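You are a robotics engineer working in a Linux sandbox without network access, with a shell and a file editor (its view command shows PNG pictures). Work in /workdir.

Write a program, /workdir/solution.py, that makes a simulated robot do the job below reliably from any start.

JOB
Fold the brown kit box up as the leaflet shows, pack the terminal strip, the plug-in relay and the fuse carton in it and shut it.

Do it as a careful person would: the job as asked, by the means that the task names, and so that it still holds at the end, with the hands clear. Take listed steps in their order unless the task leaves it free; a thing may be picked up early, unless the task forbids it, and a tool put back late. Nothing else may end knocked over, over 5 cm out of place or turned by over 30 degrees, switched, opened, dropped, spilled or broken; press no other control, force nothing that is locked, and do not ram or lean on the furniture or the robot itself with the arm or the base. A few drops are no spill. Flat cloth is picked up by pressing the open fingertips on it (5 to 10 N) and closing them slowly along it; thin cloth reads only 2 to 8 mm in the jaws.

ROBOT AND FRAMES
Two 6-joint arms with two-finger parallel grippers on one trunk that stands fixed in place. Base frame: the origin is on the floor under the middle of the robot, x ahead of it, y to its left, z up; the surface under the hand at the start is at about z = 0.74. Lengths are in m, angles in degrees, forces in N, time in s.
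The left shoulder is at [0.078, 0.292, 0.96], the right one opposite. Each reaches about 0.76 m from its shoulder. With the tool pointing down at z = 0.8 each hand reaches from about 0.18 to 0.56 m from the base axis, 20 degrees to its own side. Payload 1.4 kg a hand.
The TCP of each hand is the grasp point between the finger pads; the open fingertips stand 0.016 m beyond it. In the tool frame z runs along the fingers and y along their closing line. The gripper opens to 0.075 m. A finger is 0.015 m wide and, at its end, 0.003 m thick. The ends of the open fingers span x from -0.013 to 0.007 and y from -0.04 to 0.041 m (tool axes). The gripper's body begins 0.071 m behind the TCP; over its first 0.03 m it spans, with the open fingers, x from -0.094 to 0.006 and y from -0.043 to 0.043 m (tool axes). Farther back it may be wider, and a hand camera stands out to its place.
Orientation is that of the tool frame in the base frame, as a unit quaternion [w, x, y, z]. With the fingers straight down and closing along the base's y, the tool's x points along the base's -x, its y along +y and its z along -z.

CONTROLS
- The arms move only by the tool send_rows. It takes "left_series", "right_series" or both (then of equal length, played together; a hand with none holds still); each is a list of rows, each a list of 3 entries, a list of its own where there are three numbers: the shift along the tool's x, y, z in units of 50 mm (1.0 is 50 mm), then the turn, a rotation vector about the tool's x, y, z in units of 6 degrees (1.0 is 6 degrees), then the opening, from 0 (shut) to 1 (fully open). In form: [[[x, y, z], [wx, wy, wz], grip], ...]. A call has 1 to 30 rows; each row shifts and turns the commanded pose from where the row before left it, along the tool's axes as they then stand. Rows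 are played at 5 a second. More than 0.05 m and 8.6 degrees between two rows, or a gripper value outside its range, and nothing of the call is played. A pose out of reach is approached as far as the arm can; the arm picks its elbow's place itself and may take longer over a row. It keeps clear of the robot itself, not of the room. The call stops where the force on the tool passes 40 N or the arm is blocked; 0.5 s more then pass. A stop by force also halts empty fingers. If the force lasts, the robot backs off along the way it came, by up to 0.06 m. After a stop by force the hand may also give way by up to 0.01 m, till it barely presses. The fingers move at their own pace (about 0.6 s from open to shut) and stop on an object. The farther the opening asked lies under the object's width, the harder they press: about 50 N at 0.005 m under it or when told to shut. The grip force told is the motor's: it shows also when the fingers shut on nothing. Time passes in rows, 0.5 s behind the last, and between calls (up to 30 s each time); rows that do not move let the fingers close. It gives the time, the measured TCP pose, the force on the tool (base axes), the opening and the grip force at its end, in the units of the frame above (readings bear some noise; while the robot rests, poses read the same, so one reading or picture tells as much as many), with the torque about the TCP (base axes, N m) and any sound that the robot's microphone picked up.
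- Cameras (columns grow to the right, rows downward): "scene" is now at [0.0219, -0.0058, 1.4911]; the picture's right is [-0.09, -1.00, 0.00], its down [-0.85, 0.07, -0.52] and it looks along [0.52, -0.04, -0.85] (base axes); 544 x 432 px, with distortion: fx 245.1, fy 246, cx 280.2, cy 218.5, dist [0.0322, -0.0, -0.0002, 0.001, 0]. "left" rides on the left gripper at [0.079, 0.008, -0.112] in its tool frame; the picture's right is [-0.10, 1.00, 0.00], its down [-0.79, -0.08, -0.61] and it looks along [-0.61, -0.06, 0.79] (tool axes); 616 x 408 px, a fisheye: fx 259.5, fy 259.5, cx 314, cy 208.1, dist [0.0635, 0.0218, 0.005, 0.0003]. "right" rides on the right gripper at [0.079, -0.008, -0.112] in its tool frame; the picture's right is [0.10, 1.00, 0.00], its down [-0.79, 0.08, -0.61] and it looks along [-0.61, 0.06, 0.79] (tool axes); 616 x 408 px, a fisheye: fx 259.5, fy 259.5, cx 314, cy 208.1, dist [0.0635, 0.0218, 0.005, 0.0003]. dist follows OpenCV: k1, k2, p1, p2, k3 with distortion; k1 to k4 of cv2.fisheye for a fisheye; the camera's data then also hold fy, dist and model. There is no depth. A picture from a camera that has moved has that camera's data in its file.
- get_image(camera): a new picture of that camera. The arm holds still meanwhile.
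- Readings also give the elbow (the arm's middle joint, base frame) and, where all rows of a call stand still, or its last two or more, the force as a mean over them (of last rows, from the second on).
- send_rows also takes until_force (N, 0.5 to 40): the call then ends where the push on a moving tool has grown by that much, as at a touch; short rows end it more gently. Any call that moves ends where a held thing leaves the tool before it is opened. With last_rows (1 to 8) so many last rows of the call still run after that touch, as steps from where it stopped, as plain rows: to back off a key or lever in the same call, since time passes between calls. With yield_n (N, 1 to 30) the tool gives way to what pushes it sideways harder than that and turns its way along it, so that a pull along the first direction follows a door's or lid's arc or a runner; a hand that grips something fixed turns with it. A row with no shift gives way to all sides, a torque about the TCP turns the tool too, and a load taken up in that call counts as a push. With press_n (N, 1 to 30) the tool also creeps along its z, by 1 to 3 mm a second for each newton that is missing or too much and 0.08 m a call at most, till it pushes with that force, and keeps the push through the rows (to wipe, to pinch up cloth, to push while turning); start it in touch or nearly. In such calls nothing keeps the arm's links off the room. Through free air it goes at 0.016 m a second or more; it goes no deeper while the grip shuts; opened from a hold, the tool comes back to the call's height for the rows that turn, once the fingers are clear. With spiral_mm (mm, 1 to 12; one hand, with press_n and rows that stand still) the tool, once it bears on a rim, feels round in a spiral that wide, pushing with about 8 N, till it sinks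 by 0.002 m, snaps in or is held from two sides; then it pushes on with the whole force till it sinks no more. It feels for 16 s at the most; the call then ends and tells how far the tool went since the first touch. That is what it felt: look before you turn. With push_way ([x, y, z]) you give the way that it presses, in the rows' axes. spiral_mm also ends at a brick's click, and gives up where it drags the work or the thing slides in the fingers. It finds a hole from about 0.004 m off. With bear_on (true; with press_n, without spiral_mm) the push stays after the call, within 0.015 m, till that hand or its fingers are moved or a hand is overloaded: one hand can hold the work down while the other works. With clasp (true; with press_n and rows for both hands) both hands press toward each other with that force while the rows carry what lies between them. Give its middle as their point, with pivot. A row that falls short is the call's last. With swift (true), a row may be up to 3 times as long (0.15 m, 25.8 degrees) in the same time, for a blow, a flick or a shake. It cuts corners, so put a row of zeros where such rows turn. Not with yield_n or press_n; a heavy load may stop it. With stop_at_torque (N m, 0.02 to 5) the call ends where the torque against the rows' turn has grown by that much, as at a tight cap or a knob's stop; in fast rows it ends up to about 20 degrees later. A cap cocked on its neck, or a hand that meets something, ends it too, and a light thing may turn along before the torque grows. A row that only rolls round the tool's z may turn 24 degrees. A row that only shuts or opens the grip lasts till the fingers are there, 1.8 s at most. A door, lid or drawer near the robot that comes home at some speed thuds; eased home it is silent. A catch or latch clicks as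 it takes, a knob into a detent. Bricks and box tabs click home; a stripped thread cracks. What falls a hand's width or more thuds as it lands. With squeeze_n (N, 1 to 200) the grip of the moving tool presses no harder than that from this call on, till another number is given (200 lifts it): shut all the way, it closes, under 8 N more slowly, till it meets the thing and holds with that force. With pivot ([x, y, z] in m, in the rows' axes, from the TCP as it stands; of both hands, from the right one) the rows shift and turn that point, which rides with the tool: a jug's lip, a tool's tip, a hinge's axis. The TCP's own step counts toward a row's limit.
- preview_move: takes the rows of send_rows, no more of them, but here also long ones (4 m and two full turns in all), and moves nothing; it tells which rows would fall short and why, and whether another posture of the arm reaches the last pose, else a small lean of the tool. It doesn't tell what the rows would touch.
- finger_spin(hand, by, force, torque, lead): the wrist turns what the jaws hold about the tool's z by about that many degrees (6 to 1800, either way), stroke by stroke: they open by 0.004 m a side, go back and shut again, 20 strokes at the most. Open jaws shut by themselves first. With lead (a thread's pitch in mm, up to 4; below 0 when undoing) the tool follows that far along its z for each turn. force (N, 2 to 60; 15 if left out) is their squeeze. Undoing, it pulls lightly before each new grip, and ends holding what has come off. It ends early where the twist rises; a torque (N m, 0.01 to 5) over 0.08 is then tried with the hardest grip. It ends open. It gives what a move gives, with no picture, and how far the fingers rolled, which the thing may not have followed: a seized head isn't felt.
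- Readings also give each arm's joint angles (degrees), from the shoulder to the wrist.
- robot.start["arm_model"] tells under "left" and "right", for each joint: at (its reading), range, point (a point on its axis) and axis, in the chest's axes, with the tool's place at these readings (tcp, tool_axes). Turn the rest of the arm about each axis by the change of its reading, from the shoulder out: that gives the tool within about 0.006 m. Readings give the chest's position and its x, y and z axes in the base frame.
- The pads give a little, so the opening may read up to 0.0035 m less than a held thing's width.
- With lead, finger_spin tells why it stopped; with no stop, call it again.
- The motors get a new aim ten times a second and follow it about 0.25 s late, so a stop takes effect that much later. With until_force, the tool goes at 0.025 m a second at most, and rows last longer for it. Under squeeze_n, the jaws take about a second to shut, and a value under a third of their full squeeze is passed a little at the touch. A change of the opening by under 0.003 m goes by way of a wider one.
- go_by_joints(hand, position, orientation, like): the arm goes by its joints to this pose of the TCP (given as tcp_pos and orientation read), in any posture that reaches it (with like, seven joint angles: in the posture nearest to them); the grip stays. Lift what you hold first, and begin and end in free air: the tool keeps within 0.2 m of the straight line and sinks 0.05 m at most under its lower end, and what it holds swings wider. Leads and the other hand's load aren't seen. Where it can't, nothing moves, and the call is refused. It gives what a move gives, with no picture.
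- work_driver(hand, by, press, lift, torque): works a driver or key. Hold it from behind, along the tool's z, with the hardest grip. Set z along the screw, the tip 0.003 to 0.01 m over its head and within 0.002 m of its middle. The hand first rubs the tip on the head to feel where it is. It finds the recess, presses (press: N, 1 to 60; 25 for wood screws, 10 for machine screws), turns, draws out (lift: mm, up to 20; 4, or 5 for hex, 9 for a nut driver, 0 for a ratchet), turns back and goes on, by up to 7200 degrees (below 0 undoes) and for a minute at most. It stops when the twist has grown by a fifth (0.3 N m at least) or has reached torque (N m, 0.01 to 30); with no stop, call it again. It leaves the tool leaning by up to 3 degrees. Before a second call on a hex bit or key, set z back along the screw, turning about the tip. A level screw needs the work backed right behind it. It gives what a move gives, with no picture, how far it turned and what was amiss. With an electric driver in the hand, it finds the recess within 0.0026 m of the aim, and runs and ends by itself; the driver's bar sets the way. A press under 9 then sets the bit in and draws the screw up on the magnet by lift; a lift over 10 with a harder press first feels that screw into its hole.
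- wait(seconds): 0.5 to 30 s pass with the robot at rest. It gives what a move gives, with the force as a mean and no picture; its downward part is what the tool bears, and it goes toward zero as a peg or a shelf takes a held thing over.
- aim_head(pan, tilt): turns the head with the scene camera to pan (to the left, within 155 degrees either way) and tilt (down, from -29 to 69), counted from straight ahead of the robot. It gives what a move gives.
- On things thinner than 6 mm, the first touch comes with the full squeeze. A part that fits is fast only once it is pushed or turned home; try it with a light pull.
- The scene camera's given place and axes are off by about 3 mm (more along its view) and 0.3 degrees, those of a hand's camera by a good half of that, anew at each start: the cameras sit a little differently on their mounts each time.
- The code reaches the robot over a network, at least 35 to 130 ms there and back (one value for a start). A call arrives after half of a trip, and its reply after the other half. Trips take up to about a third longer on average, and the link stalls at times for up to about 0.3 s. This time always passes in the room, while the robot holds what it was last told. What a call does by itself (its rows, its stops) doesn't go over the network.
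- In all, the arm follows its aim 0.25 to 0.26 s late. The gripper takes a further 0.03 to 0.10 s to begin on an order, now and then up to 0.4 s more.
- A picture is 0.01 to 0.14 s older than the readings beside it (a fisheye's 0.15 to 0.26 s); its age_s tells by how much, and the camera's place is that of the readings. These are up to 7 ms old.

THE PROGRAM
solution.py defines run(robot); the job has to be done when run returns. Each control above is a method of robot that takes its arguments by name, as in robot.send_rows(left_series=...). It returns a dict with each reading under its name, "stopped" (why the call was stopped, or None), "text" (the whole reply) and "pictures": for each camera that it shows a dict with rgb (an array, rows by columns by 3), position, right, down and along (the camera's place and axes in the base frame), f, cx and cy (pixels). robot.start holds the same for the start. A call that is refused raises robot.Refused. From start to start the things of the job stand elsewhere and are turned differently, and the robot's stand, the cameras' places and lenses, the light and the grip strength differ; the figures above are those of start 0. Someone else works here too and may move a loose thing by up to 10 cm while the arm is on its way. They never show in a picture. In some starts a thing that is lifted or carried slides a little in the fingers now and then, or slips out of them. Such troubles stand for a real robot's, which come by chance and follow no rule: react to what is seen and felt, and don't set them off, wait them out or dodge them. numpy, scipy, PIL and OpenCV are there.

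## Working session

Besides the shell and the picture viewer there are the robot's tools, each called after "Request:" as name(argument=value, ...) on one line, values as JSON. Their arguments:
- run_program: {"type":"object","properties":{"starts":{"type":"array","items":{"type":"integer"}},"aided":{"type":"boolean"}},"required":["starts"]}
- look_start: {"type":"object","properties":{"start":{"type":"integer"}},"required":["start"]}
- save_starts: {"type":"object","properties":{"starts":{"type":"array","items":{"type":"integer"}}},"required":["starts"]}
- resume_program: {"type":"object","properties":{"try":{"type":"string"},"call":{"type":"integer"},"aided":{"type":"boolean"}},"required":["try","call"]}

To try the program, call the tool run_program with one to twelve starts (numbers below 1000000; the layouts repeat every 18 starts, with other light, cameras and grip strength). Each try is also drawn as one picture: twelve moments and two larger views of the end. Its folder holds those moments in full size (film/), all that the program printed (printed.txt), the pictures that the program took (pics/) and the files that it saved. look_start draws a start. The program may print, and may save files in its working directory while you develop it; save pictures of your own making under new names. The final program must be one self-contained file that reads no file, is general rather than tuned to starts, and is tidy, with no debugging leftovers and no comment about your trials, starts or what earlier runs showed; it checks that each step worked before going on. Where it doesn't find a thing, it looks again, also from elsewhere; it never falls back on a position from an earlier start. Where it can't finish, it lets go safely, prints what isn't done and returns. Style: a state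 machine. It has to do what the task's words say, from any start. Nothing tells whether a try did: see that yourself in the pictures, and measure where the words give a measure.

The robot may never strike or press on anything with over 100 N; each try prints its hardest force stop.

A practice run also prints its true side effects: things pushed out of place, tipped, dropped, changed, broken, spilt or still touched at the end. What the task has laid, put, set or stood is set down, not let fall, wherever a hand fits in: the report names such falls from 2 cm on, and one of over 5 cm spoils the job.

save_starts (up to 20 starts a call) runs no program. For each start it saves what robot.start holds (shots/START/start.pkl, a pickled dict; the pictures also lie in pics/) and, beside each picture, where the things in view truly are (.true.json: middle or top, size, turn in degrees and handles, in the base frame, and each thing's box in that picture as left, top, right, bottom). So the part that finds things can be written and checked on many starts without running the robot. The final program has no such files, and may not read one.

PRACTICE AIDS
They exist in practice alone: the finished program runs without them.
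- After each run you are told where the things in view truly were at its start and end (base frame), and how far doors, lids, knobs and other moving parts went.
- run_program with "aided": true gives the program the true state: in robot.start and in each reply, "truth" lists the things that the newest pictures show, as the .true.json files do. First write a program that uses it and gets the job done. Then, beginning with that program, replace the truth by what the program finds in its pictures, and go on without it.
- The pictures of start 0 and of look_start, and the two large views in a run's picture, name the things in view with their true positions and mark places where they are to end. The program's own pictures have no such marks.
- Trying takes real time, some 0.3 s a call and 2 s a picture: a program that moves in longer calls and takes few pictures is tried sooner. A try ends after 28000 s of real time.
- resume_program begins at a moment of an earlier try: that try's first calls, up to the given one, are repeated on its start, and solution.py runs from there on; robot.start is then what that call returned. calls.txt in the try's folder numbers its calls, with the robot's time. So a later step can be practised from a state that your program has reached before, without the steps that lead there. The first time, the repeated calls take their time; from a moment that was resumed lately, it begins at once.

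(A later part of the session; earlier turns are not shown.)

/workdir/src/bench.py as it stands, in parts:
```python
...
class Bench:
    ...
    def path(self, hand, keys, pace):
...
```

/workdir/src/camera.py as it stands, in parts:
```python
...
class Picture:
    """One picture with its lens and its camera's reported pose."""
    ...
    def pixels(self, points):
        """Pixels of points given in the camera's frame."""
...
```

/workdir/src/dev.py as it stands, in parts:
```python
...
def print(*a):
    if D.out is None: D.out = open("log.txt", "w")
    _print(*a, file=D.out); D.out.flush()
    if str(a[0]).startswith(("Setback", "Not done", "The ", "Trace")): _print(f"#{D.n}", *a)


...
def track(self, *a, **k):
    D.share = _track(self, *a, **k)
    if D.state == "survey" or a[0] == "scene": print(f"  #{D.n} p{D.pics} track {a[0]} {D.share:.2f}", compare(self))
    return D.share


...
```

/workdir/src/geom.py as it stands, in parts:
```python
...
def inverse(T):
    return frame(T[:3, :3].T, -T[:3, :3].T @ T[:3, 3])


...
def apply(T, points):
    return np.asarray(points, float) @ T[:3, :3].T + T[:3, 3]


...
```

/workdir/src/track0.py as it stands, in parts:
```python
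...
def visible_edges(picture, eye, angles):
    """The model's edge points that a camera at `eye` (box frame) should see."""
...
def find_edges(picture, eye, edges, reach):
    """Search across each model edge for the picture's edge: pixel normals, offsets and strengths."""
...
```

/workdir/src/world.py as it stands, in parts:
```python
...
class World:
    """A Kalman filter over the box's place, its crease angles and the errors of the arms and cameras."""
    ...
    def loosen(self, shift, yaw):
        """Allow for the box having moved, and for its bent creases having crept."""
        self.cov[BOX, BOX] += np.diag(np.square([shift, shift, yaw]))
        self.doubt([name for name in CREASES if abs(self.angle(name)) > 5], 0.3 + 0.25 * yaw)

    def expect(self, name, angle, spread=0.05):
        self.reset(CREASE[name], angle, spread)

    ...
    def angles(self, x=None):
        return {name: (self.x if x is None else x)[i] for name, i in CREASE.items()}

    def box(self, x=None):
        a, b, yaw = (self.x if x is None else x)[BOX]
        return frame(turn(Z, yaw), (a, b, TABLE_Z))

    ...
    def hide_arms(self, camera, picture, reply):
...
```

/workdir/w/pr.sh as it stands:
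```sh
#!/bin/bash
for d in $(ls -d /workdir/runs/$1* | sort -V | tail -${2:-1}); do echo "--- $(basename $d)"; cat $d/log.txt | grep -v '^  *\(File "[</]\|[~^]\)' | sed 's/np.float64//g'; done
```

```bash
cd /workdir; w/pr.sh 064_start13 | grep -v "look " | cut -c1-190
```

```text
--- 064_start13
== #0 t0 r0 survey
  #4 p1 track scene 1.00 box 357,29,-148 err [ 5.3  4.1 -0. ]
  #7 p2 track left 1.00 box 357,29,-148 err [11.8 -0.2 -0.1]
  #10 p3 track left 1.00 box 357,29,-148 err [12.4  0.4 -0.1]
  #13 p4 track left 0.99 box 357,29,-148 err [12.3  0.5 -0.1]
  #17 p5 track right 0.99 box 357,29,-148 err [ 8.9 -2.1 -0.3]
  #20 p6 track right 1.00 box 357,29,-148 err [ 7.8 -3.1 -0.3]
  #23 p7 track right 1.00 box 357,29,-148 err [ 7.6 -3.2 -0.3]
== #24 t40 r44 clear
> #24 t40 r44 take fuse carton
  #31 p8 sight fuse carton fit 0.94 [ 649.1 -404.1] 6 true [ 639. -394.  750.] 8.0 tilt 0
  #37 p9 sight fuse carton fit 0.88 [ 645.3 -399.6] 6 true [ 639. -394.  750.] 8.0 tilt 0
> #43 t62 r64 park right fuse carton 
  #61 p10 sight fuse carton fit 0.92 [ 406.1 -464.1] 156 true [ 394. -452.  750.] -23.0 tilt 0
> #61 t83 r87 take terminal strip
  #69 p11 sight terminal strip fit 0.95 [557.3 266.2] 30 true [541. 273. 750.] -151.0 tilt 0
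  #75 p12 sight terminal strip fit 0.93 [559.2 267.3] 30 true [541. 273. 750.] -151.0 tilt 0
> #81 t108 r108 park left terminal strip 
  #95 p13 sight terminal strip fit 0.92 [290.6 436.1] 30 true [276. 443. 750.] -150.0 tilt 0
== #96 t128 r128 sides
> #96 t128 r128 shift [352.  50. 180.]
  #99 p14 find_again r 1.00 box 357,29,-148 err [ 4.7 -3.6 -0.3]
  #110 p16 find_again l 1.00 box 331,50,-170 err [11.4 -3.6 -0.6]
> #110 t150 r155 shift [352.  50. 180.]
  #113 p17 find_again r 0.92 box 331,50,-170 err [ 8.2 -2.6 -0.8]
  #124 p19 find_again l 1.00 box 339,52,-176 err [12.  -3.8 -0.5]
> #124 t167 r178 prise left  48 -0
  #138 p21 gauge l 0.98 box 339,51,-176 err [13.2 -5.3 -0.7] s- 9(-6)!!
   FIXED s-
> #138 t187 r201 prise left  48 9
  #157 p23 gauge l 0.98 box 330,48,-176 err [13.3 -5.3 -0.2] s- 10(-5)!!
   FIXED s-
> #157 t214 r229 prise left  48 10
  #174 p25 gauge l 0.95 box 321,44,-175 err [13.7 -5.6 -0.7] s- 12(-5)
   FIXED s-
> #174 t236 r253 shift [352.  50. 180.]
  #177 p26 find_again r 0.85 box 321,44,-175 err [11.3 -4.7 -1. ]
  #187 p28 find_again l 1.00 box 336,53,-177 err [14.3 -4.5 -0.7]
> #187 t253 r277 prise left  48 12
  #205 p30 gauge l 0.98 box 327,50,-176 err [13.6 -5.  -0.8] s- 12(-4)
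> #205 t277 r302 prise left  48 8
  #224 p32 gauge l 0.96 box 318,47,-176 err [12.8 -4.8 -0.4] s- 13(-5)!!
   FIXED s-
> #224 t302 r330 shift [352.  50. 180.]
  #227 p33 find_again r 0.82 box 318,47,-176 err [11.9 -4.8 -0.7]
  #238 p35 find_again l 1.00 box 336,54,-177 err [14.1 -4.5 -0.5]
> #238 t320 r354 prise left  48 13
  #254 p37 gauge l 0.97 box 331,52,-177 err [12.8 -4.7 -0.2] s- 18(-6)!!
   FIXED s-
> #254 t342 r379 clamp left  48 18 149 64
  #269 p39 gauge l 1.00 box 327,50,-177 err [14.1 -4.8 -0.3] s- 48(+2)
> #269 t365 r410 clamp left  48 49 149 67
  #283 p41 gauge l 0.88 box 391,50,-177 err [13.5 -6.6 -0.6] s- 88(+2) fe- -13(+1) be- -13(-0)
> #283 t404 r462 prise left  48 -0
  #301 p43 gauge l 0.91 box 391,50,-177 err [13.1 -6.  -0.8] s+ 11(-4)
> #301 t428 r493 prise left  48 7
  #316 p45 gauge l 0.90 box 389,50,-176 err [13.7 -6.3 -1.6] s+ 27(+2)
> #316 t450 r520 clamp left  48 29 122 0
  #330 p47 gauge l 0.80 box 393,47,-177 err [14.  -5.3 -0.4] s+ 70(+2)
> #330 t485 r562 stroke left  48 72 152
  #345 p49 gauge l 0.76 box 394,47,-177 err [12.3 -7.  -0.8] s+ 88(+2) fe+ -16(+0) be+ -16(+4)
== #346 t530 r604 ears
> #346 t530 r604 shift [380.  50. 180.]
  #349 p50 find_again r 0.97 box 394,47,-177 err [12.4 -6.3 -0.7]
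  #359 p52 find_again l 0.97 box 365,55,-178 err [15.  -4.5 -0.9]
> #368 t559 r635 ear left -1 -1 146
  #383 p55 gauge l 0.80 box 365,55,-178 err [14.2 -4.3 -0.9] fe- 87(-9)!!
   FIXED fe-
> #383 t596 r685 ear left 1 -1 146
  #399 p57 gauge l 0.72 box 365,55,-178 err [15.1 -4.7 -0.7] fe+ 87(-88)!!
   FIXED fe+
> #411 t658 r755 ear right -1 1 158
  #428 p60 gauge r 0.72 box 363,55,-179 err [10.7 -7.3 -1.1] be- 90(-86)!!
   FIXED be-
> #428 t697 r805 ear right 1 1 158
  #444 p62 gauge r 0.83 box 361,54,-180 err [12.6 -6.3 -0.8] be+ 95(-94)!!
   FIXED be+
== #447 t748 r870 front
> #447 t748 r870 raise_front
> #447 t748 r870 prise left  49 0 (5, 13, 20, 26, 32, 38)
  #463 p64 gauge l 0.92 box 375,44,-175 err [11.5 -4.6 -1.6] top 10(-3) inner -1(+4) fe- 84(+1)
> #463 t772 r898 prise left  49 10 (5, 13, 20, 26, 32, 38)
  #479 p66 gauge l 0.92 box 379,37,-174 err [11.5 -4.  -1.2] top 14(-4) inner 0(+5)!! fe- 74(+11)!!
   FIXED inner
   FIXED fe-
  #508 p69 gauge l 0.75 box 378,37,-174 err [10.8 -6.9 -1.1] front 51(-0) top 16(+4) inner 5(-2) s- 82(+5) fe- 87(-12)!!
   FIXED s-
   FIXED fe-
> #508 t866 r1014 roll_front
   FIXED inner
  #539 p72 find_again l 0.85 box 378,37,-174 err [13.6 -4.3 -1. ] top 53(-6)!! inner 55(+5)!! s- 88(+0)
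   FIXED top
   FIXED inner
> #539 t910 r1066 roll_front
  #570 p75 find_again l 0.58 box 379,38,-174 err [11.8 -5.7 -0.8] front 90(-48)!! top 79(-29)!! inner 100(-37)!! fe+ 90(-4) s- 90(-1) fe- 90(-5)
   FIXED front
   FIXED top
   FIXED inner
   FIXED fe+
   FIXED fe-
== #571 t956 r1120 lid_creases
> #571 t956 r1120 shift [352.  50. 180.]
  #574 p76 find_again r 0.92 box 379,38,-174 err [11.  -6.8 -1.1]
  #584 p78 find_again l 0.93 box 341,54,-178 err [14.4 -6.7 -0.8]
> #584 t973 r1141 prise right  40 0
  #594 p80 gauge r 1.00 box 341,54,-178 err [13.  -8.2 -1. ]
> #594 t988 r1160 prise right  40 0
  #612 p82 gauge r 0.89 box 340,54,-178 err [12.5 -8.  -0.9] w- 11(-10)!!
   FIXED w-
> #612 t1012 r1187 prise right  40 11
  #629 p84 gauge r 0.94 box 328,58,-180 err [12.1 -7.4 -1. ] w- 18(-4)
   FIXED w-
> #629 t1035 r1212 clamp right  40 18 155 68
  #643 p86 gauge r 0.92 box 320,61,-180 err [13.7 -7.9 -1.1] front 90(-4) w- 44(+4)
> #643 t1057 r1239 clamp right  40 48 155 74
   FIXED front
  #663 p88 gauge r 0.97 box 393,65,180 err [14.8 -7.2 -1.4] w- 92(-0)
> #663 t1102 r1293 prise right  40 0
  #677 p90 gauge r 0.75 box 393,65,-180 err [11.8 -4.1 -1. ] w+ 14(-11)!!
   FIXED w+
> #677 t1123 r1314 prise right  40 14
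  #694 p92 gauge r 0.76 box 393,65,-180 err [11.  -6.  -0.9] w+ 33(+0)
> #694 t1148 r1342 clamp right  40 34 122 0
  #709 p94 gauge r 0.81 box 395,65,180 err [12.8 -6.6 -1.4] inner 100(+3) w+ 71(+3)
> #709 t1185 r1384 stroke right  40 74 158
  #721 p96 gauge r 0.75 box 393,65,180 err [12.5 -4.7 -1.5] w+ 96(-7)!!
   FIXED w+
> #722 t1228 r1424 prise right  39 0
  #740 p98 gauge r 0.83 box 393,62,180 err [13.3 -9.  -1.5] front 90(-4) top 79(-4) flap 16(-3)
   FIXED top
> #740 t1252 r1452 prise right  39 13
  #758 p100 gauge r 0.80 box 393,64,180 err [13.4 -8.5 -1.7] front 90(-5)!! flap 33(+0)
   FIXED front
> #758 t1278 r1480 clamp right  39 33 98
  #772 p102 gauge r 0.86 box 395,60,179 err [11.7 -8.3 -0.5] inner 100(-3) flap 52(+1)
== #773 t1306 r1510 back_wall
> #773 t1306 r1510 back_wall
   !! call 781 heard click, click
  #798 p105 gauge r 0.55 box 395,59,179 err [ 12.1 -12.3  -1. ] front 90(-3) top 81(-4)
== #800 t1370 r1575 pack
> #800 t1370 r1575 take terminal strip
  #804 p106 sight terminal strip fit 0.93 [297.9 440.9] 30 true [276. 443. 750.] -150.0 tilt 0
  #809 p107 sight terminal strip fit 0.93 [299.5 440.3] 30 true [276. 443. 750.] -150.0 tilt 0
> #815 t1390 r1594 insert left terminal strip -50
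  #835 p109 sight terminal strip fit 0.90 [458.4  37.9] 87 true [446.  54. 753.] 89.0 tilt 0
> #836 t1419 r1626 take plug-in relay
  #842 p110 sight plug-in relay fit 0.92 [415.  389.2] 90 true [394. 400. 750.] 94.0 tilt 0
  #845 p111 sight plug-in relay fit 0.95 [415.4 390.4] 93 true [394. 400. 750.] 94.0 tilt 0
> #849 t1440 r1647 insert left plug-in relay -7
  #871 p113 sight plug-in relay fit 0.94 [415.2  45.4] 90 true [403.  51. 753.] -91.0 tilt 0
> #872 t1470 r1687 take fuse carton
  #877 p114 sight fuse carton fit 0.96 [ 396.  -465.9] 156 true [ 394. -452.  750.] -23.0 tilt 0
  #883 p115 sight fuse carton fit 0.96 [ 399.9 -465.5] 156 true [ 394. -452.  750.] -23.0 tilt 0
> #888 t1494 r1711 insert right fuse carton 43
  #907 p117 sight fuse carton fit 0.91 [362.5  43.9] 87 true [351.  50. 753.] 89.0 tilt 0
== #909 t1531 r1755 shut
> #909 t1531 r1755 swing_over
  #932 p119 gauge l 0.56 box 395,59,179 err [12.  -7.8 -0.8] inner 98(+0) back 91(-0) lid 48(+0) be- 92(-3)
> #932 t1577 r1816 tuck
  #941 p120 find_again l 0.89 box 395,60,179 err [12.4 -9.2 -1.2] lid 74(-1)
  #947 p121 gauge l 0.72 box 396,61,179 err [14.  -8.7 -1.6] back 88(+2) lid 93(-2) flap 86(-17)!! be+ 90(+3) be- 90(+0)
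   FIXED flap
> #947 t1606 r1860 press_flush
> #956 t1628 r1891 inspect
  #960 p122 gauge l 0.82 box 396,61,179 err [13.1 -8.3 -1.5] lid 94(-10)!! flap 85(+9)!!
   FIXED lid
   FIXED flap
The box is folded, packed and shut.
end #961 t1651 r1909 cpu 89
```

```bash
cd /workdir; cat > w/off.py <<'Q'
import pickle,glob,sys,os,numpy as np,cv2
from PIL import Image
def load_src(extra=()):
    g={}
    src=''.join(open('/workdir/src/%s.py'%n).read() for n in "head geom kin model camera track0 world find rig bench fold pack close job".split())
    exec(src,globals())
load_src()
TN = {"front": "front wall", "top": "wall top", "inner": "inner wall", "back": "back wall", "lid": "lid", "flap": "lid flap"}
for s_, w_ in ((1, "right"), (-1, "left")):
    TN.update({("side", s_): w_ + " side", ("front ear", s_): w_ + " front ear", ("back ear", s_): w_ + " back ear", ("wing", s_): w_ + " lid wing"})
SH = {n: (n if isinstance(n, str) else ''.join(w[0] for w in n[0].split()) + ('+' if n[1] > 0 else '-')) for n in TN}
np.set_printoptions(suppress=True, linewidth=200, precision=1)
_c={}
def samples(run):
    if run not in _c:
        d='/workdir/runs/'+run
        S=pickle.load(open(d+'/samples.pkl','rb'));st=pickle.load(open(d+'/checks.pkl','rb'))['start']
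        P=sorted(p for p in glob.glob(d+'/pics/*.png') if not os.path.basename(p).startswith('000_'))
        for s in S:
            s['file']=P[s['pic']-1];s['run']=run;s['start']=st
            T={t['name']:t for t in s['truth'] or []}
            s['true']={n:T['brown kit box '+m]['now'] for n,m in TN.items() if 'brown kit box '+m in T}
        _c[run]=S
    return _c[run]
def get(run,pic): return [s for s in samples(run) if s['pic']==pic][-1]
def setup(s,after=False):
    w=World(s['start']);w.x=(s['after'] if after else s['x']).copy();w.cov=s['cov'].copy()
    p=Picture(dict(s['data'],rgb=np.array(Image.open(s['file']).convert('RGB'))))
    w.hide_arms(s['a'][0],p,s['reply'])
    return w,p
def draw(s,w,p,angles=None,scale=2,col=(0,255,0),img=None):
    if img is None:
        img=p.rgb.astype(np.uint8).copy()
        img[p.usable==0]=(img[p.usable==0]*0.75).astype(np.uint8)
        img=cv2.resize(img,None,fx=scale,fy=scale,interpolation=cv2.INTER_CUBIC)
    eye=inverse(w.box())@w.eye(s['a'][0],p,s['reply'])
    e=visible_edges(p,eye,{**w.angles(),**(angles or {})})
    px=p.pixels(apply(inverse(eye),e['points']))
    for q,o in zip(px,e['outline']):
        cv2.circle(img,(int((q[0]+.5)*scale),int((q[1]+.5)*scale)),1,col if o else (255,255,0),-1)
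    return img
def sheet(imgs,cols,f='/workdir/w/m.png'):
    h,w=imgs[0].shape[:2]
    while len(imgs)%cols: imgs.append(np.zeros_like(imgs[0]))
    Image.fromarray(np.vstack([np.hstack(imgs[i:i+cols]) for i in range(0,len(imgs),cols)])).save(f)
Q
cat > w/v1.py <<'Q'
exec(open('/workdir/w/off.py').read())
imgs=[]
for a in sys.argv[3:]:
    r,pi=a.split(':');s=get('064_start'+r if '_' not in r else r,int(pi));w,p=setup(s,True)
    sc=float(sys.argv[1]); im=draw(s,w,p,s['true'],sc); cv2.putText(im,a,(5,20),0,.7,(255,255,255),2); imgs.append(im)
sheet(imgs,int(sys.argv[2]))
Q
python3 w/v1.py 1.5 2 4:24 4:73 4:81 4:89
```

```text
(no output)
```

View /workdir/w/m.png

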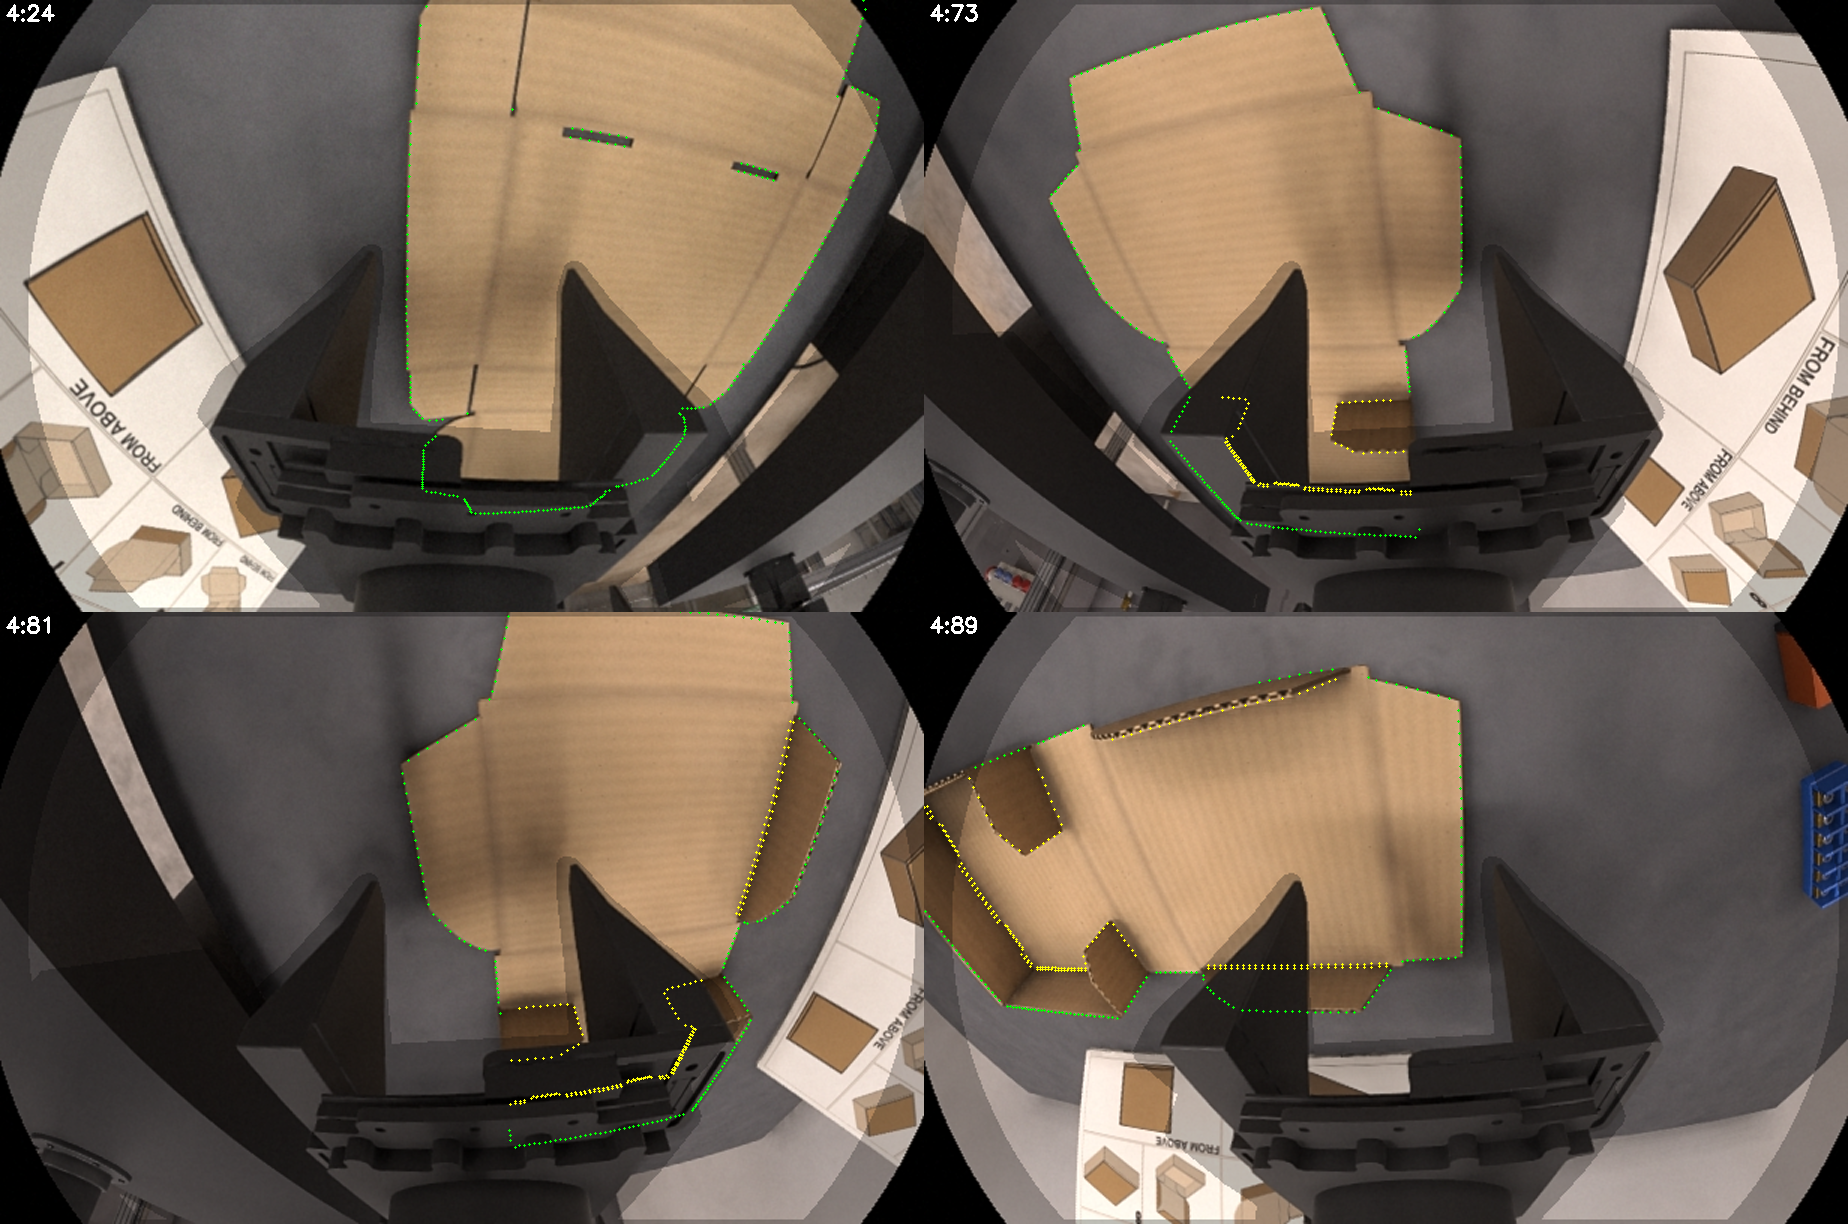

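```bash
cd /workdir; python3 w/v1.py 1.25 2 4:46 4:48 4:51 4:53 4:112 4:113
```

```text
(no output)
```

View /workdir/w/m.png

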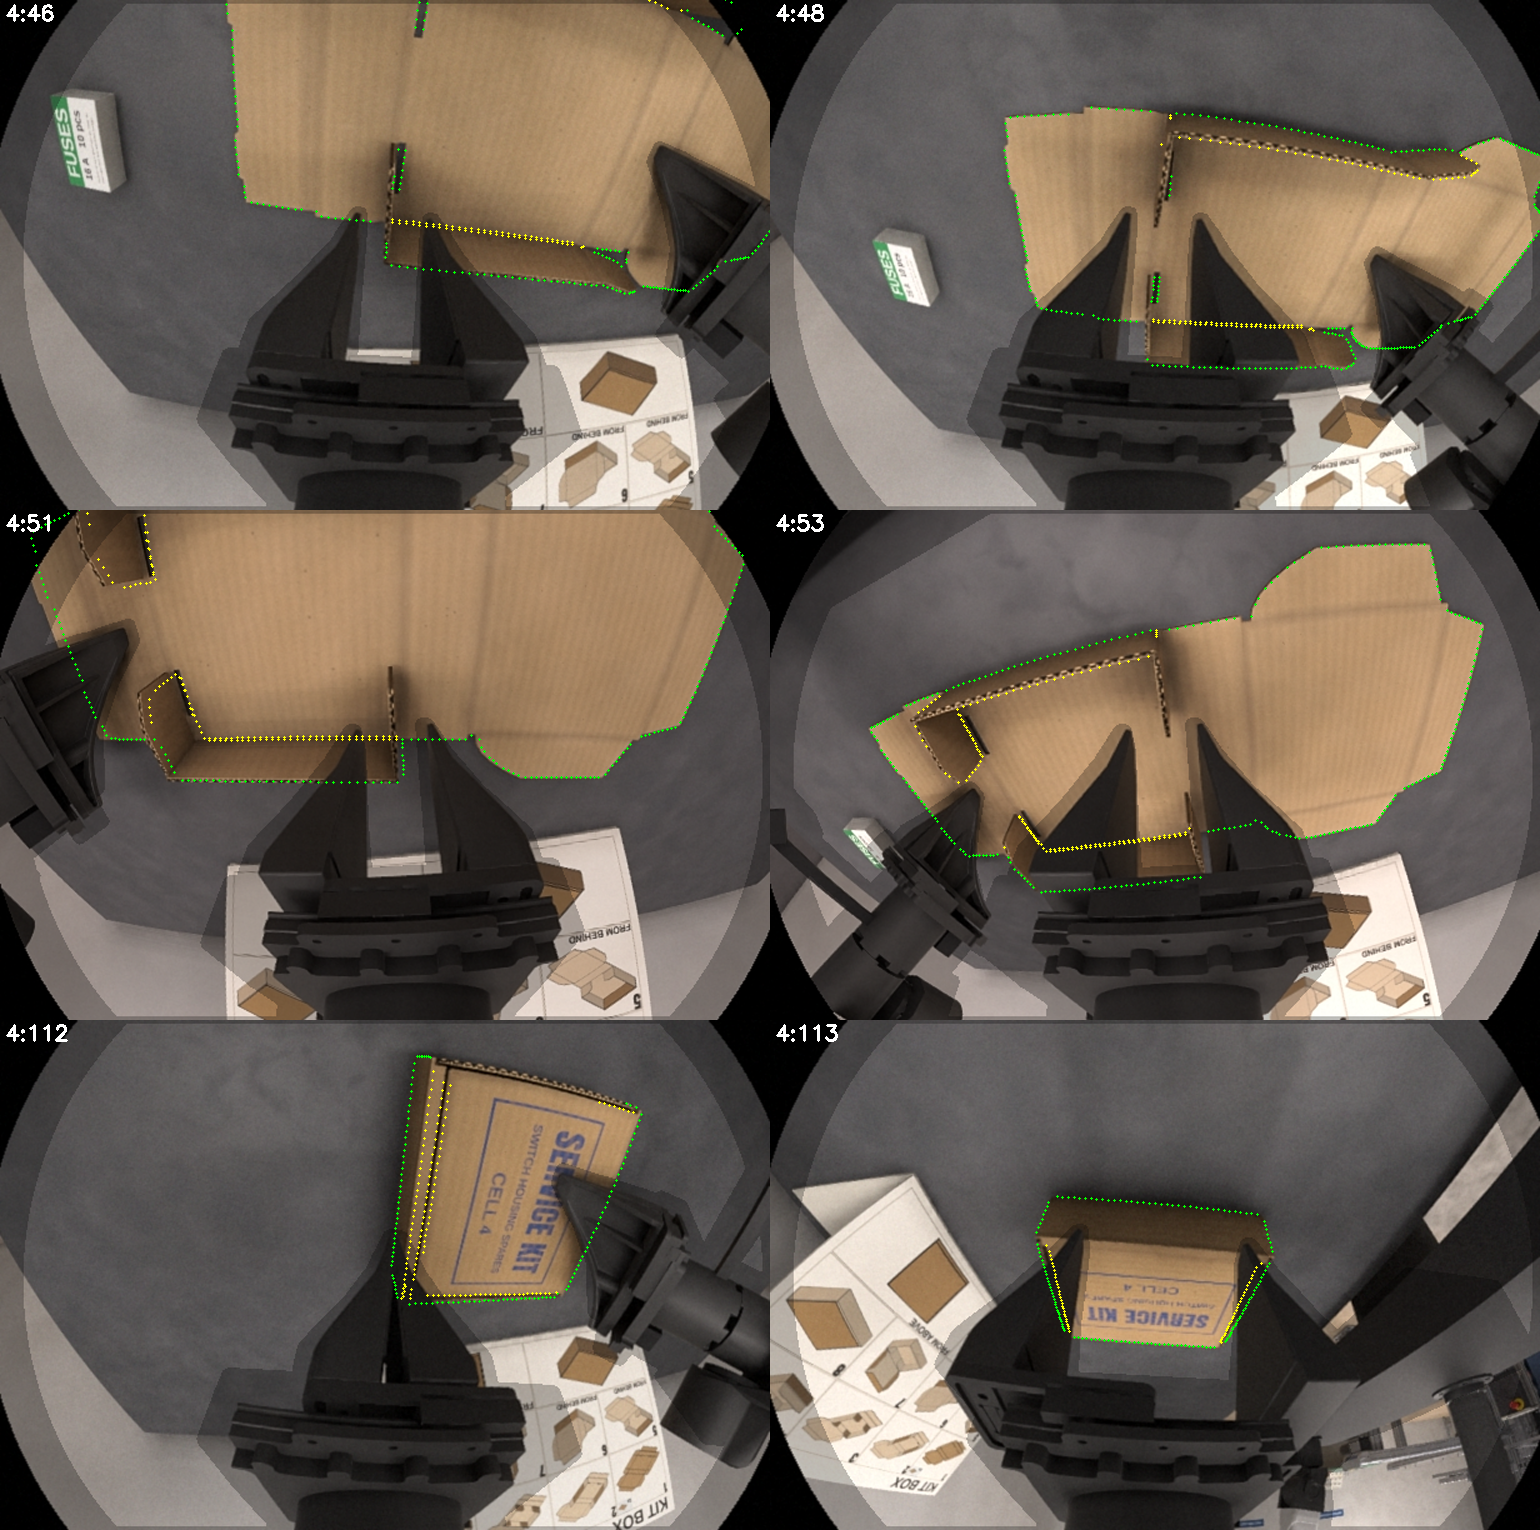

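```bash
cd /workdir; ls runs/064_start13 | head -20; sed -n '150,153p' runs/064_start13/calls.txt | cut -c1-400; ls ex | tr '\n' ' '; cat w/zoom.py; python3 - <<'Q'
import pickle
S=pickle.load(open('runs/064_start13/samples.pkl','rb'))
for t in S[-1]['truth']: print(t)
Q
```

```text
calls.txt
checks.pkl
film
film.png
log.txt
pics
printed.txt
samples.pkl
solution.py
150 201.8 s send_rows
151 203.6 s send_rows
152 204.8 s send_rows
153 206.8 s send_rows
a1.py a2.py cur.py e1.py e10.py e11.py e11b.py e12.py e13.py e14.py e15.py e2.py e3.py e4.py e5.py e6.py e7.py e8.py e9.py lib1.py lib2.py import sys,cv2,numpy as np,glob,os
# zoom.py run x0 y0 x1 y1 scale cols idx-range(list position)
d=sorted(glob.glob(f'/workdir/runs/{sys.argv[1]}*'))[-1];x0,y0,x1,y1=map(int,sys.argv[2:6]);sc=float(sys.argv[6]);cols=int(sys.argv[7])
fs=sorted(glob.glob(d+'/pics/*.png'));sel=[]
for a in sys.argv[8:]: sel+=eval('fs[%s]'%a) if ':' in a else [fs[int(a)]]
ims=[]
for f in sel:
    im=cv2.imread(f)
    if 'scene' not in f: im=cv2.rotate(im,cv2.ROTATE_180)
    im=cv2.resize((255*(im[y0:y1,x0:x1]/255.)**.65).astype(np.uint8),None,fx=sc,fy=sc,interpolation=cv2.INTER_CUBIC)
    cv2.putText(im,os.path.basename(f)[:-4],(5,18),0,0.6,(0,255,255),2);ims.append(im)
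while len(ims)%cols: ims.append(ims[0]*0)
cv2.imwrite('/workdir/w/m.png',np.vstack([np.hstack(ims[i:i+cols]) for i in range(0,len(ims),cols)]))
{'name': 'brown kit box', 'centre': [0.396, 0.061, 0.741], 'size': [0.183, 0.163, 0.003], 'yaw': 179.0, 'tilt': 0, 'foot_top_z': [0.74, 0.743]}
{'name': 'terminal strip', 'centre': [0.447, 0.055, 0.753], 'size': [0.09, 0.028, 0.021], 'yaw': 88.0, 'tilt': 0, 'foot_top_z': [0.743, 0.764]}
{'name': 'brown kit box inside', 'top': [0.396, 0.059, 0.743], 'size': [0.156, 0.126], 'yaw': 179.0}
{'name': 'plug-in relay', 'centre': [0.404, 0.053, 0.753], 'size': [0.046, 0.028, 0.021], 'yaw': -92.0, 'tilt': 0, 'foot_top_z': [0.743, 0.764]}
{'name': 'fuse carton', 'centre': [0.351, 0.053, 0.753], 'size': [0.07, 0.042, 0.021], 'yaw': 89.0, 'tilt': 0, 'foot_top_z': [0.743, 0.764]}
{'name': 'brown kit box wall top', 'centre': [0.398, 0.139, 0.79], 'moves': 'turns', 'axis': [1.0, -0.02, 0.0], 'pivot': [0.398, 0.143, 0.789], 'now': 81.1, 'shut_open': [90.0, 0.0]}
{'name': 'brown kit box front wall', 'centre': [0.398, 0.142, 0.766], 'moves': 'turns', 'axis': [1.0, -0.02, 0.0], 'pivot': [0.398, 0.142, 0.741], 'now': 89.5, 'shut_open': [90.0, 0.0]}
{'name': 'brown kit box inner wall', 'centre': [0.398, 0.135, 0.767], 'handles': [[0.398, 0.135, 0.751]], 'moves': 'turns', 'axis': [1.0, -0.02, 0.0], 'pivot': [0.398, 0.136, 0.791], 'now': 97.9, 'shut_open': [90.0, 0.0]}
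{'name': 'brown kit box lid flap', 'centre': [0.398, 0.131, 0.765], 'handles': [[0.398, 0.131, 0.752]], 'moves': 'turns', 'axis': [-1.0, 0.02, 0.0], 'pivot': [0.398, 0.13, 0.784], 'now': 85.3, 'shut_open': [90.0, 0.0]}
{'name': 'brown kit box left front ear', 'centre': [0.46, 0.138, 0.766], 'handles': [[0.438, 0.138, 0.756]], 'moves': 'turns', 'axis': [0.01, 0.0, 1.0], 'pivot': [0.49, 0.137, 0.766], 'now': 89.6, 'shut_open': [90.0, 0.0]}
{'name': 'brown kit box right front ear', 'centre': [0.335, 0.14, 0.766], 'handles': [[0.358, 0.14, 0.762]], 'moves': 'turns', 'axis': [0.01, 0.0, -1.0], 'pivot': [0.306, 0.141, 0.766], 'now': 89.6, 'shut_open': [90.0, 0.0]}
{'name': 'brown kit box lid', 'centre': [0.396, 0.054, 0.787], 'moves': 'turns', 'axis': [-1.0, 0.02, 0.0], 'pivot': [0.395, -0.023, 0.789], 'now': 94.4, 'shut_open': [90.0, 0.0]}
{'name': 'brown kit box left lid wing', 'centre': [0.483, 0.054, 0.768], 'handles': [[0.482, 0.065, 0.755]], 'moves': 'turns', 'axis': [0.02, 1.0, -0.03], 'pivot': [0.483, 0.052, 0.787], 'now': 92.0, 'shut_open': [90.0, 0.0]}
{'name': 'brown kit box left side', 'centre': [0.488, 0.059, 0.766], 'moves': 'turns', 'axis': [-0.02, -1.0, 0.0], 'pivot': [0.488, 0.059, 0.741], 'now': 89.6, 'shut_open': [90.0, 0.0]}
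{'name': 'brown kit box right lid wing', 'centre': [0.311, 0.058, 0.768], 'handles': [[0.313, 0.068, 0.755]], 'moves': 'turns', 'axis': [-0.02, -1.0, 0.03], 'pivot': [0.309, 0.055, 0.787], 'now': 95.8, 'shut_open': [90.0, 0.0]}
{'name': 'brown kit box right side', 'centre': [0.305, 0.062, 0.766], 'moves': 'turns', 'axis': [0.02, 1.0, 0.0], 'pivot': [0.305, 0.062, 0.741], 'now': 89.6, 'shut_open': [90.0, 0.0]}
```

```bash
cd /workdir; python3 w/v1.py 1.25 2 13:69 13:71 13:72 13:75
```

```text
(no output)
```

View /workdir/w/m.png

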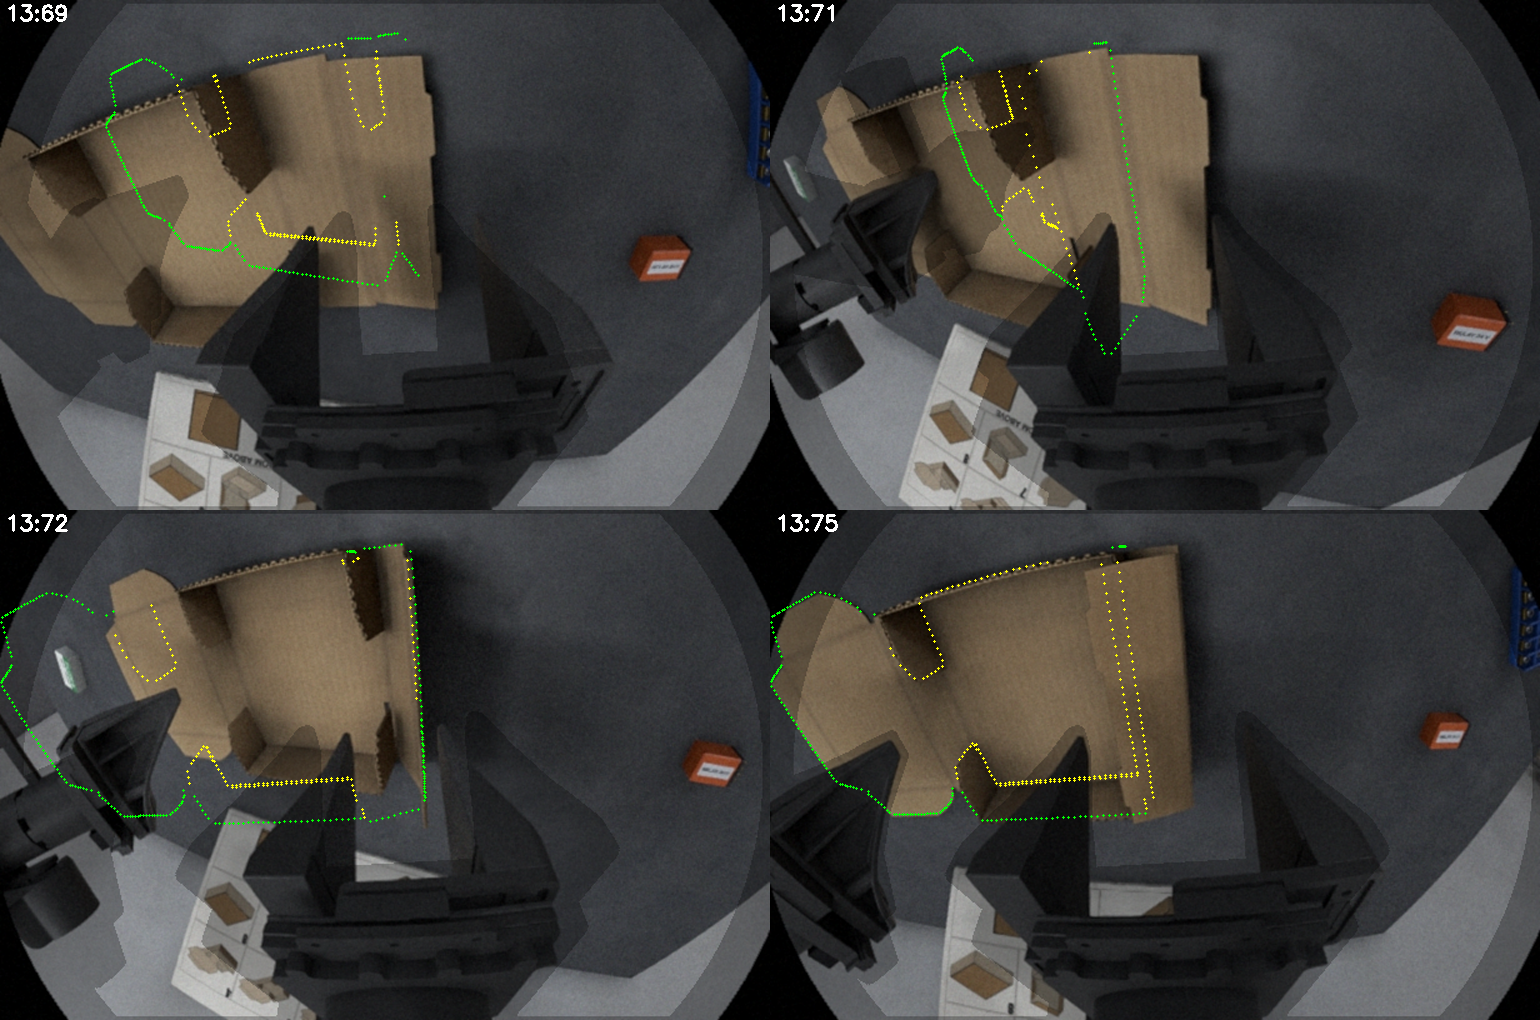

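```bash
cd /workdir; for r in 1 4 8 13; do ls runs/064_start$r/pics/*.png | wc -l; done; ls runs/064_start13/pics/ | grep png | tr '\n' ' ' | cut -c1-1900; cat runs/064_start13/pics/$(ls runs/064_start13/pics/ | grep json | sed -n 9p) | tr -d ' \n' | cut -c1-500; grep -n "heard\|stopped" runs/064_start13/log.txt
```

```text
135
116
187
125
000_left.png 000_right.png 000_scene.png 004_scene.png 008_left.png 011_left.png 015_left.png 020_right.png 024_right.png 028_right.png 038_right.png 045_right.png 074_right.png 083_left.png 090_left.png 1006_left.png 1012_left.png 1026_left.png 114_left.png 119_right.png 123_left.png 132_left.png 136_right.png 139_left.png 148_left.png 153_left.png 164_left.png 169_left.png 186_left.png 190_left.png 204_left.png 208_right.png 210_left.png 219_left.png 225_left.png 238_left.png 246_left.png 259_left.png 262_right.png 265_left.png 274_left.png 281_left.png 291_left.png 295_left.png 307_left.png 313_left.png 323_left.png 327_left.png 342_left.png 345_left.png 358_left.png 362_left.png 373_left.png 377_left.png 390_left.png 394_right.png 396_left.png 404_left.png 411_right.png 419_left.png 430_left.png 437_left.png 447_left.png 454_left.png 467_right.png 477_right.png 485_right.png 494_right.png 502_left.png 514_left.png 518_left.png 531_left.png 535_right.png 543_left.png 561_left.png 565_right.png 575_left.png 593_left.png 599_right.png 608_left.png 625_left.png 629_right.png 632_left.png 640_left.png 643_right.png 650_right.png 655_right.png 668_right.png 675_right.png 686_right.png 690_right.png 700_right.png 707_right.png 721_right.png 725_right.png 735_right.png 740_right.png 753_right.png 760_right.png 769_right.png 773_right.png 781_right.png 789_right.png 801_right.png 805_right.png 819_right.png 824_right.png 833_right.png 840_left.png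 848_right.png 860_right.png 866_left.png 871_left.png 883_left.png 898_left.png 905_left.png 908_left.png 920_left.png 935_left.png 941_right.png 947_right.png 957_right.png 971_right.png 979_left.png 997_left.png 
{"position":[0.419,-0.1762,0.9783],"right":[-0.9596,0.2798,0.0273],"down":[0.2352,0.7454,0.6238],"along":[0.1542,0.605,-0.7811],"f":259.5,"cx":314.0,"cy":208.1,"fy":259.5,"dist":[0.0635,0.0218,0.005,0.0003],"model":"fisheye","age_s":0.192}
183:   !! call 781 heard click, click
```

```bash
cd /workdir; sed -i "s|P=sorted(p for p in glob.glob(d+'/pics/\*.png') if not os.path.basename(p).startswith('000_'))|P=sorted((p for p in glob.glob(d+'/pics/*.png') if not os.path.basename(p).startswith('000_')),key=lambda p:int(os.path.basename(p).split('_')[0]))|" w/off.py; sed -i "s|fs=sorted(glob.glob(d+'/pics/\*.png'))|fs=sorted(glob.glob(d+'/pics/*.png'),key=lambda p:(int(os.path.basename(p).split('_')[0]),p))|" w/zoom.py; python3 w/v1.py 1.25 2 13:69 13:71 13:72 13:75
```

```text
(no output)
```

View /workdir/w/m.png

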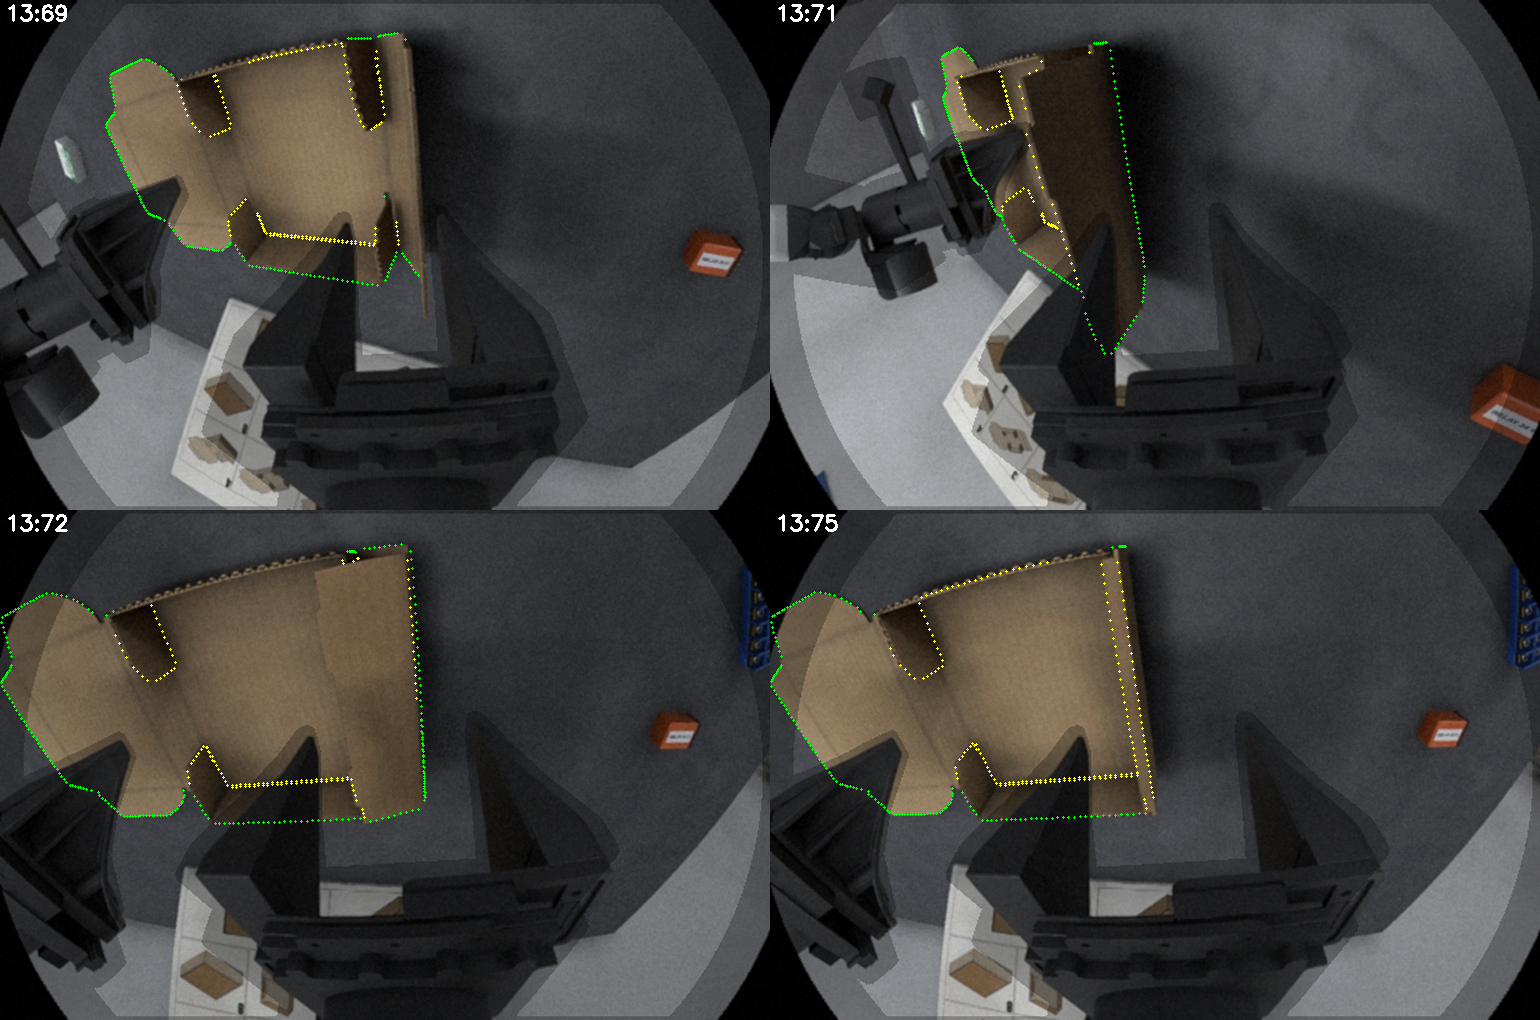

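```bash
cd /workdir; cat > w/v2.py <<'Q'
exec(open('/workdir/w/off.py').read())
import time
def support(p,eye,angles):
    e=visible_edges(p,eye,angles)
    _,off,st,seen=find_edges(p,eye,e,2.0)
    return np.sum((np.clip(st/20,0,1)*np.exp(-0.5*(off/1.2)**2))[seen]-0.35)
def bounds_for(n,v):
    k=n if isinstance(n,str) else n[0]
    if k in('side','wing'): return (0,104)
    if 'ear' in k: return (-20,112)
    if k=='flap': return (0,100)
    if k=='back': return (0,92)
    if k=='lid': return (0,100)
    return (0,100)
out=[]
for run in sys.argv[2:]:
  for s in samples(run):
    if s['name']=='look' and s['pic']%2: continue
    T=s['true']
    if len(T)<6: continue
    w,p=setup(s,True)
    for n,v in T.items(): w.expect(n,v,0.05)
    hand=s['a'][0]
    todo=[n for n,v in T.items() if 4<v and not (T.get('front',0)>88 and (n in('front','top','inner') or n[0] in('side','front ear'))) and not (n=='flap' and T.get('lid',0)>80) and not (n[0]=='wing' and T.get('back',0)>20) and not (n[0]=='back ear' and T.get('back',0)>20) and n not in ('top','inner')]
    if not todo: continue
    w.loosen(3,1)
    w.track(hand,p,s['reply'],(12,8,5,3),skip=[n for n in todo if n!='back'][:1])
    eye=inverse(w.box())@w.eye(hand,p,s['reply'])
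    for n in todo:
        lo,hi=bounds_for(n,T[n]);A_=np.arange(lo,hi+1,2.)
        sc=np.array([support(p,eye,{**w.angles(),n:a}) for a in A_])
        b=A_[sc.argmax()];far=abs(A_-b)>7
        out.append((run,s['pic'],s['name'],n,T[n],b,sc.max()-sc[far].max(),eye[:3,3]*[s['near'],1,1],s['near']))
pickle.dump(out,open(sys.argv[1],'wb'))
Q
export OMP_NUM_THREADS=1 OPENBLAS_NUM_THREADS=1; (timeout 550 python3 w/v2.py w/o1.pkl 064_start1 064_start13 &  timeout 550 python3 w/v2.py w/o2.pkl 064_start4 064_start8; wait); ls -la w/o1.pkl w/o2.pkl
```

```text
ls: cannot access 'w/o1.pkl': No such file or directory
ls: cannot access 'w/o2.pkl': No such file or directory
```

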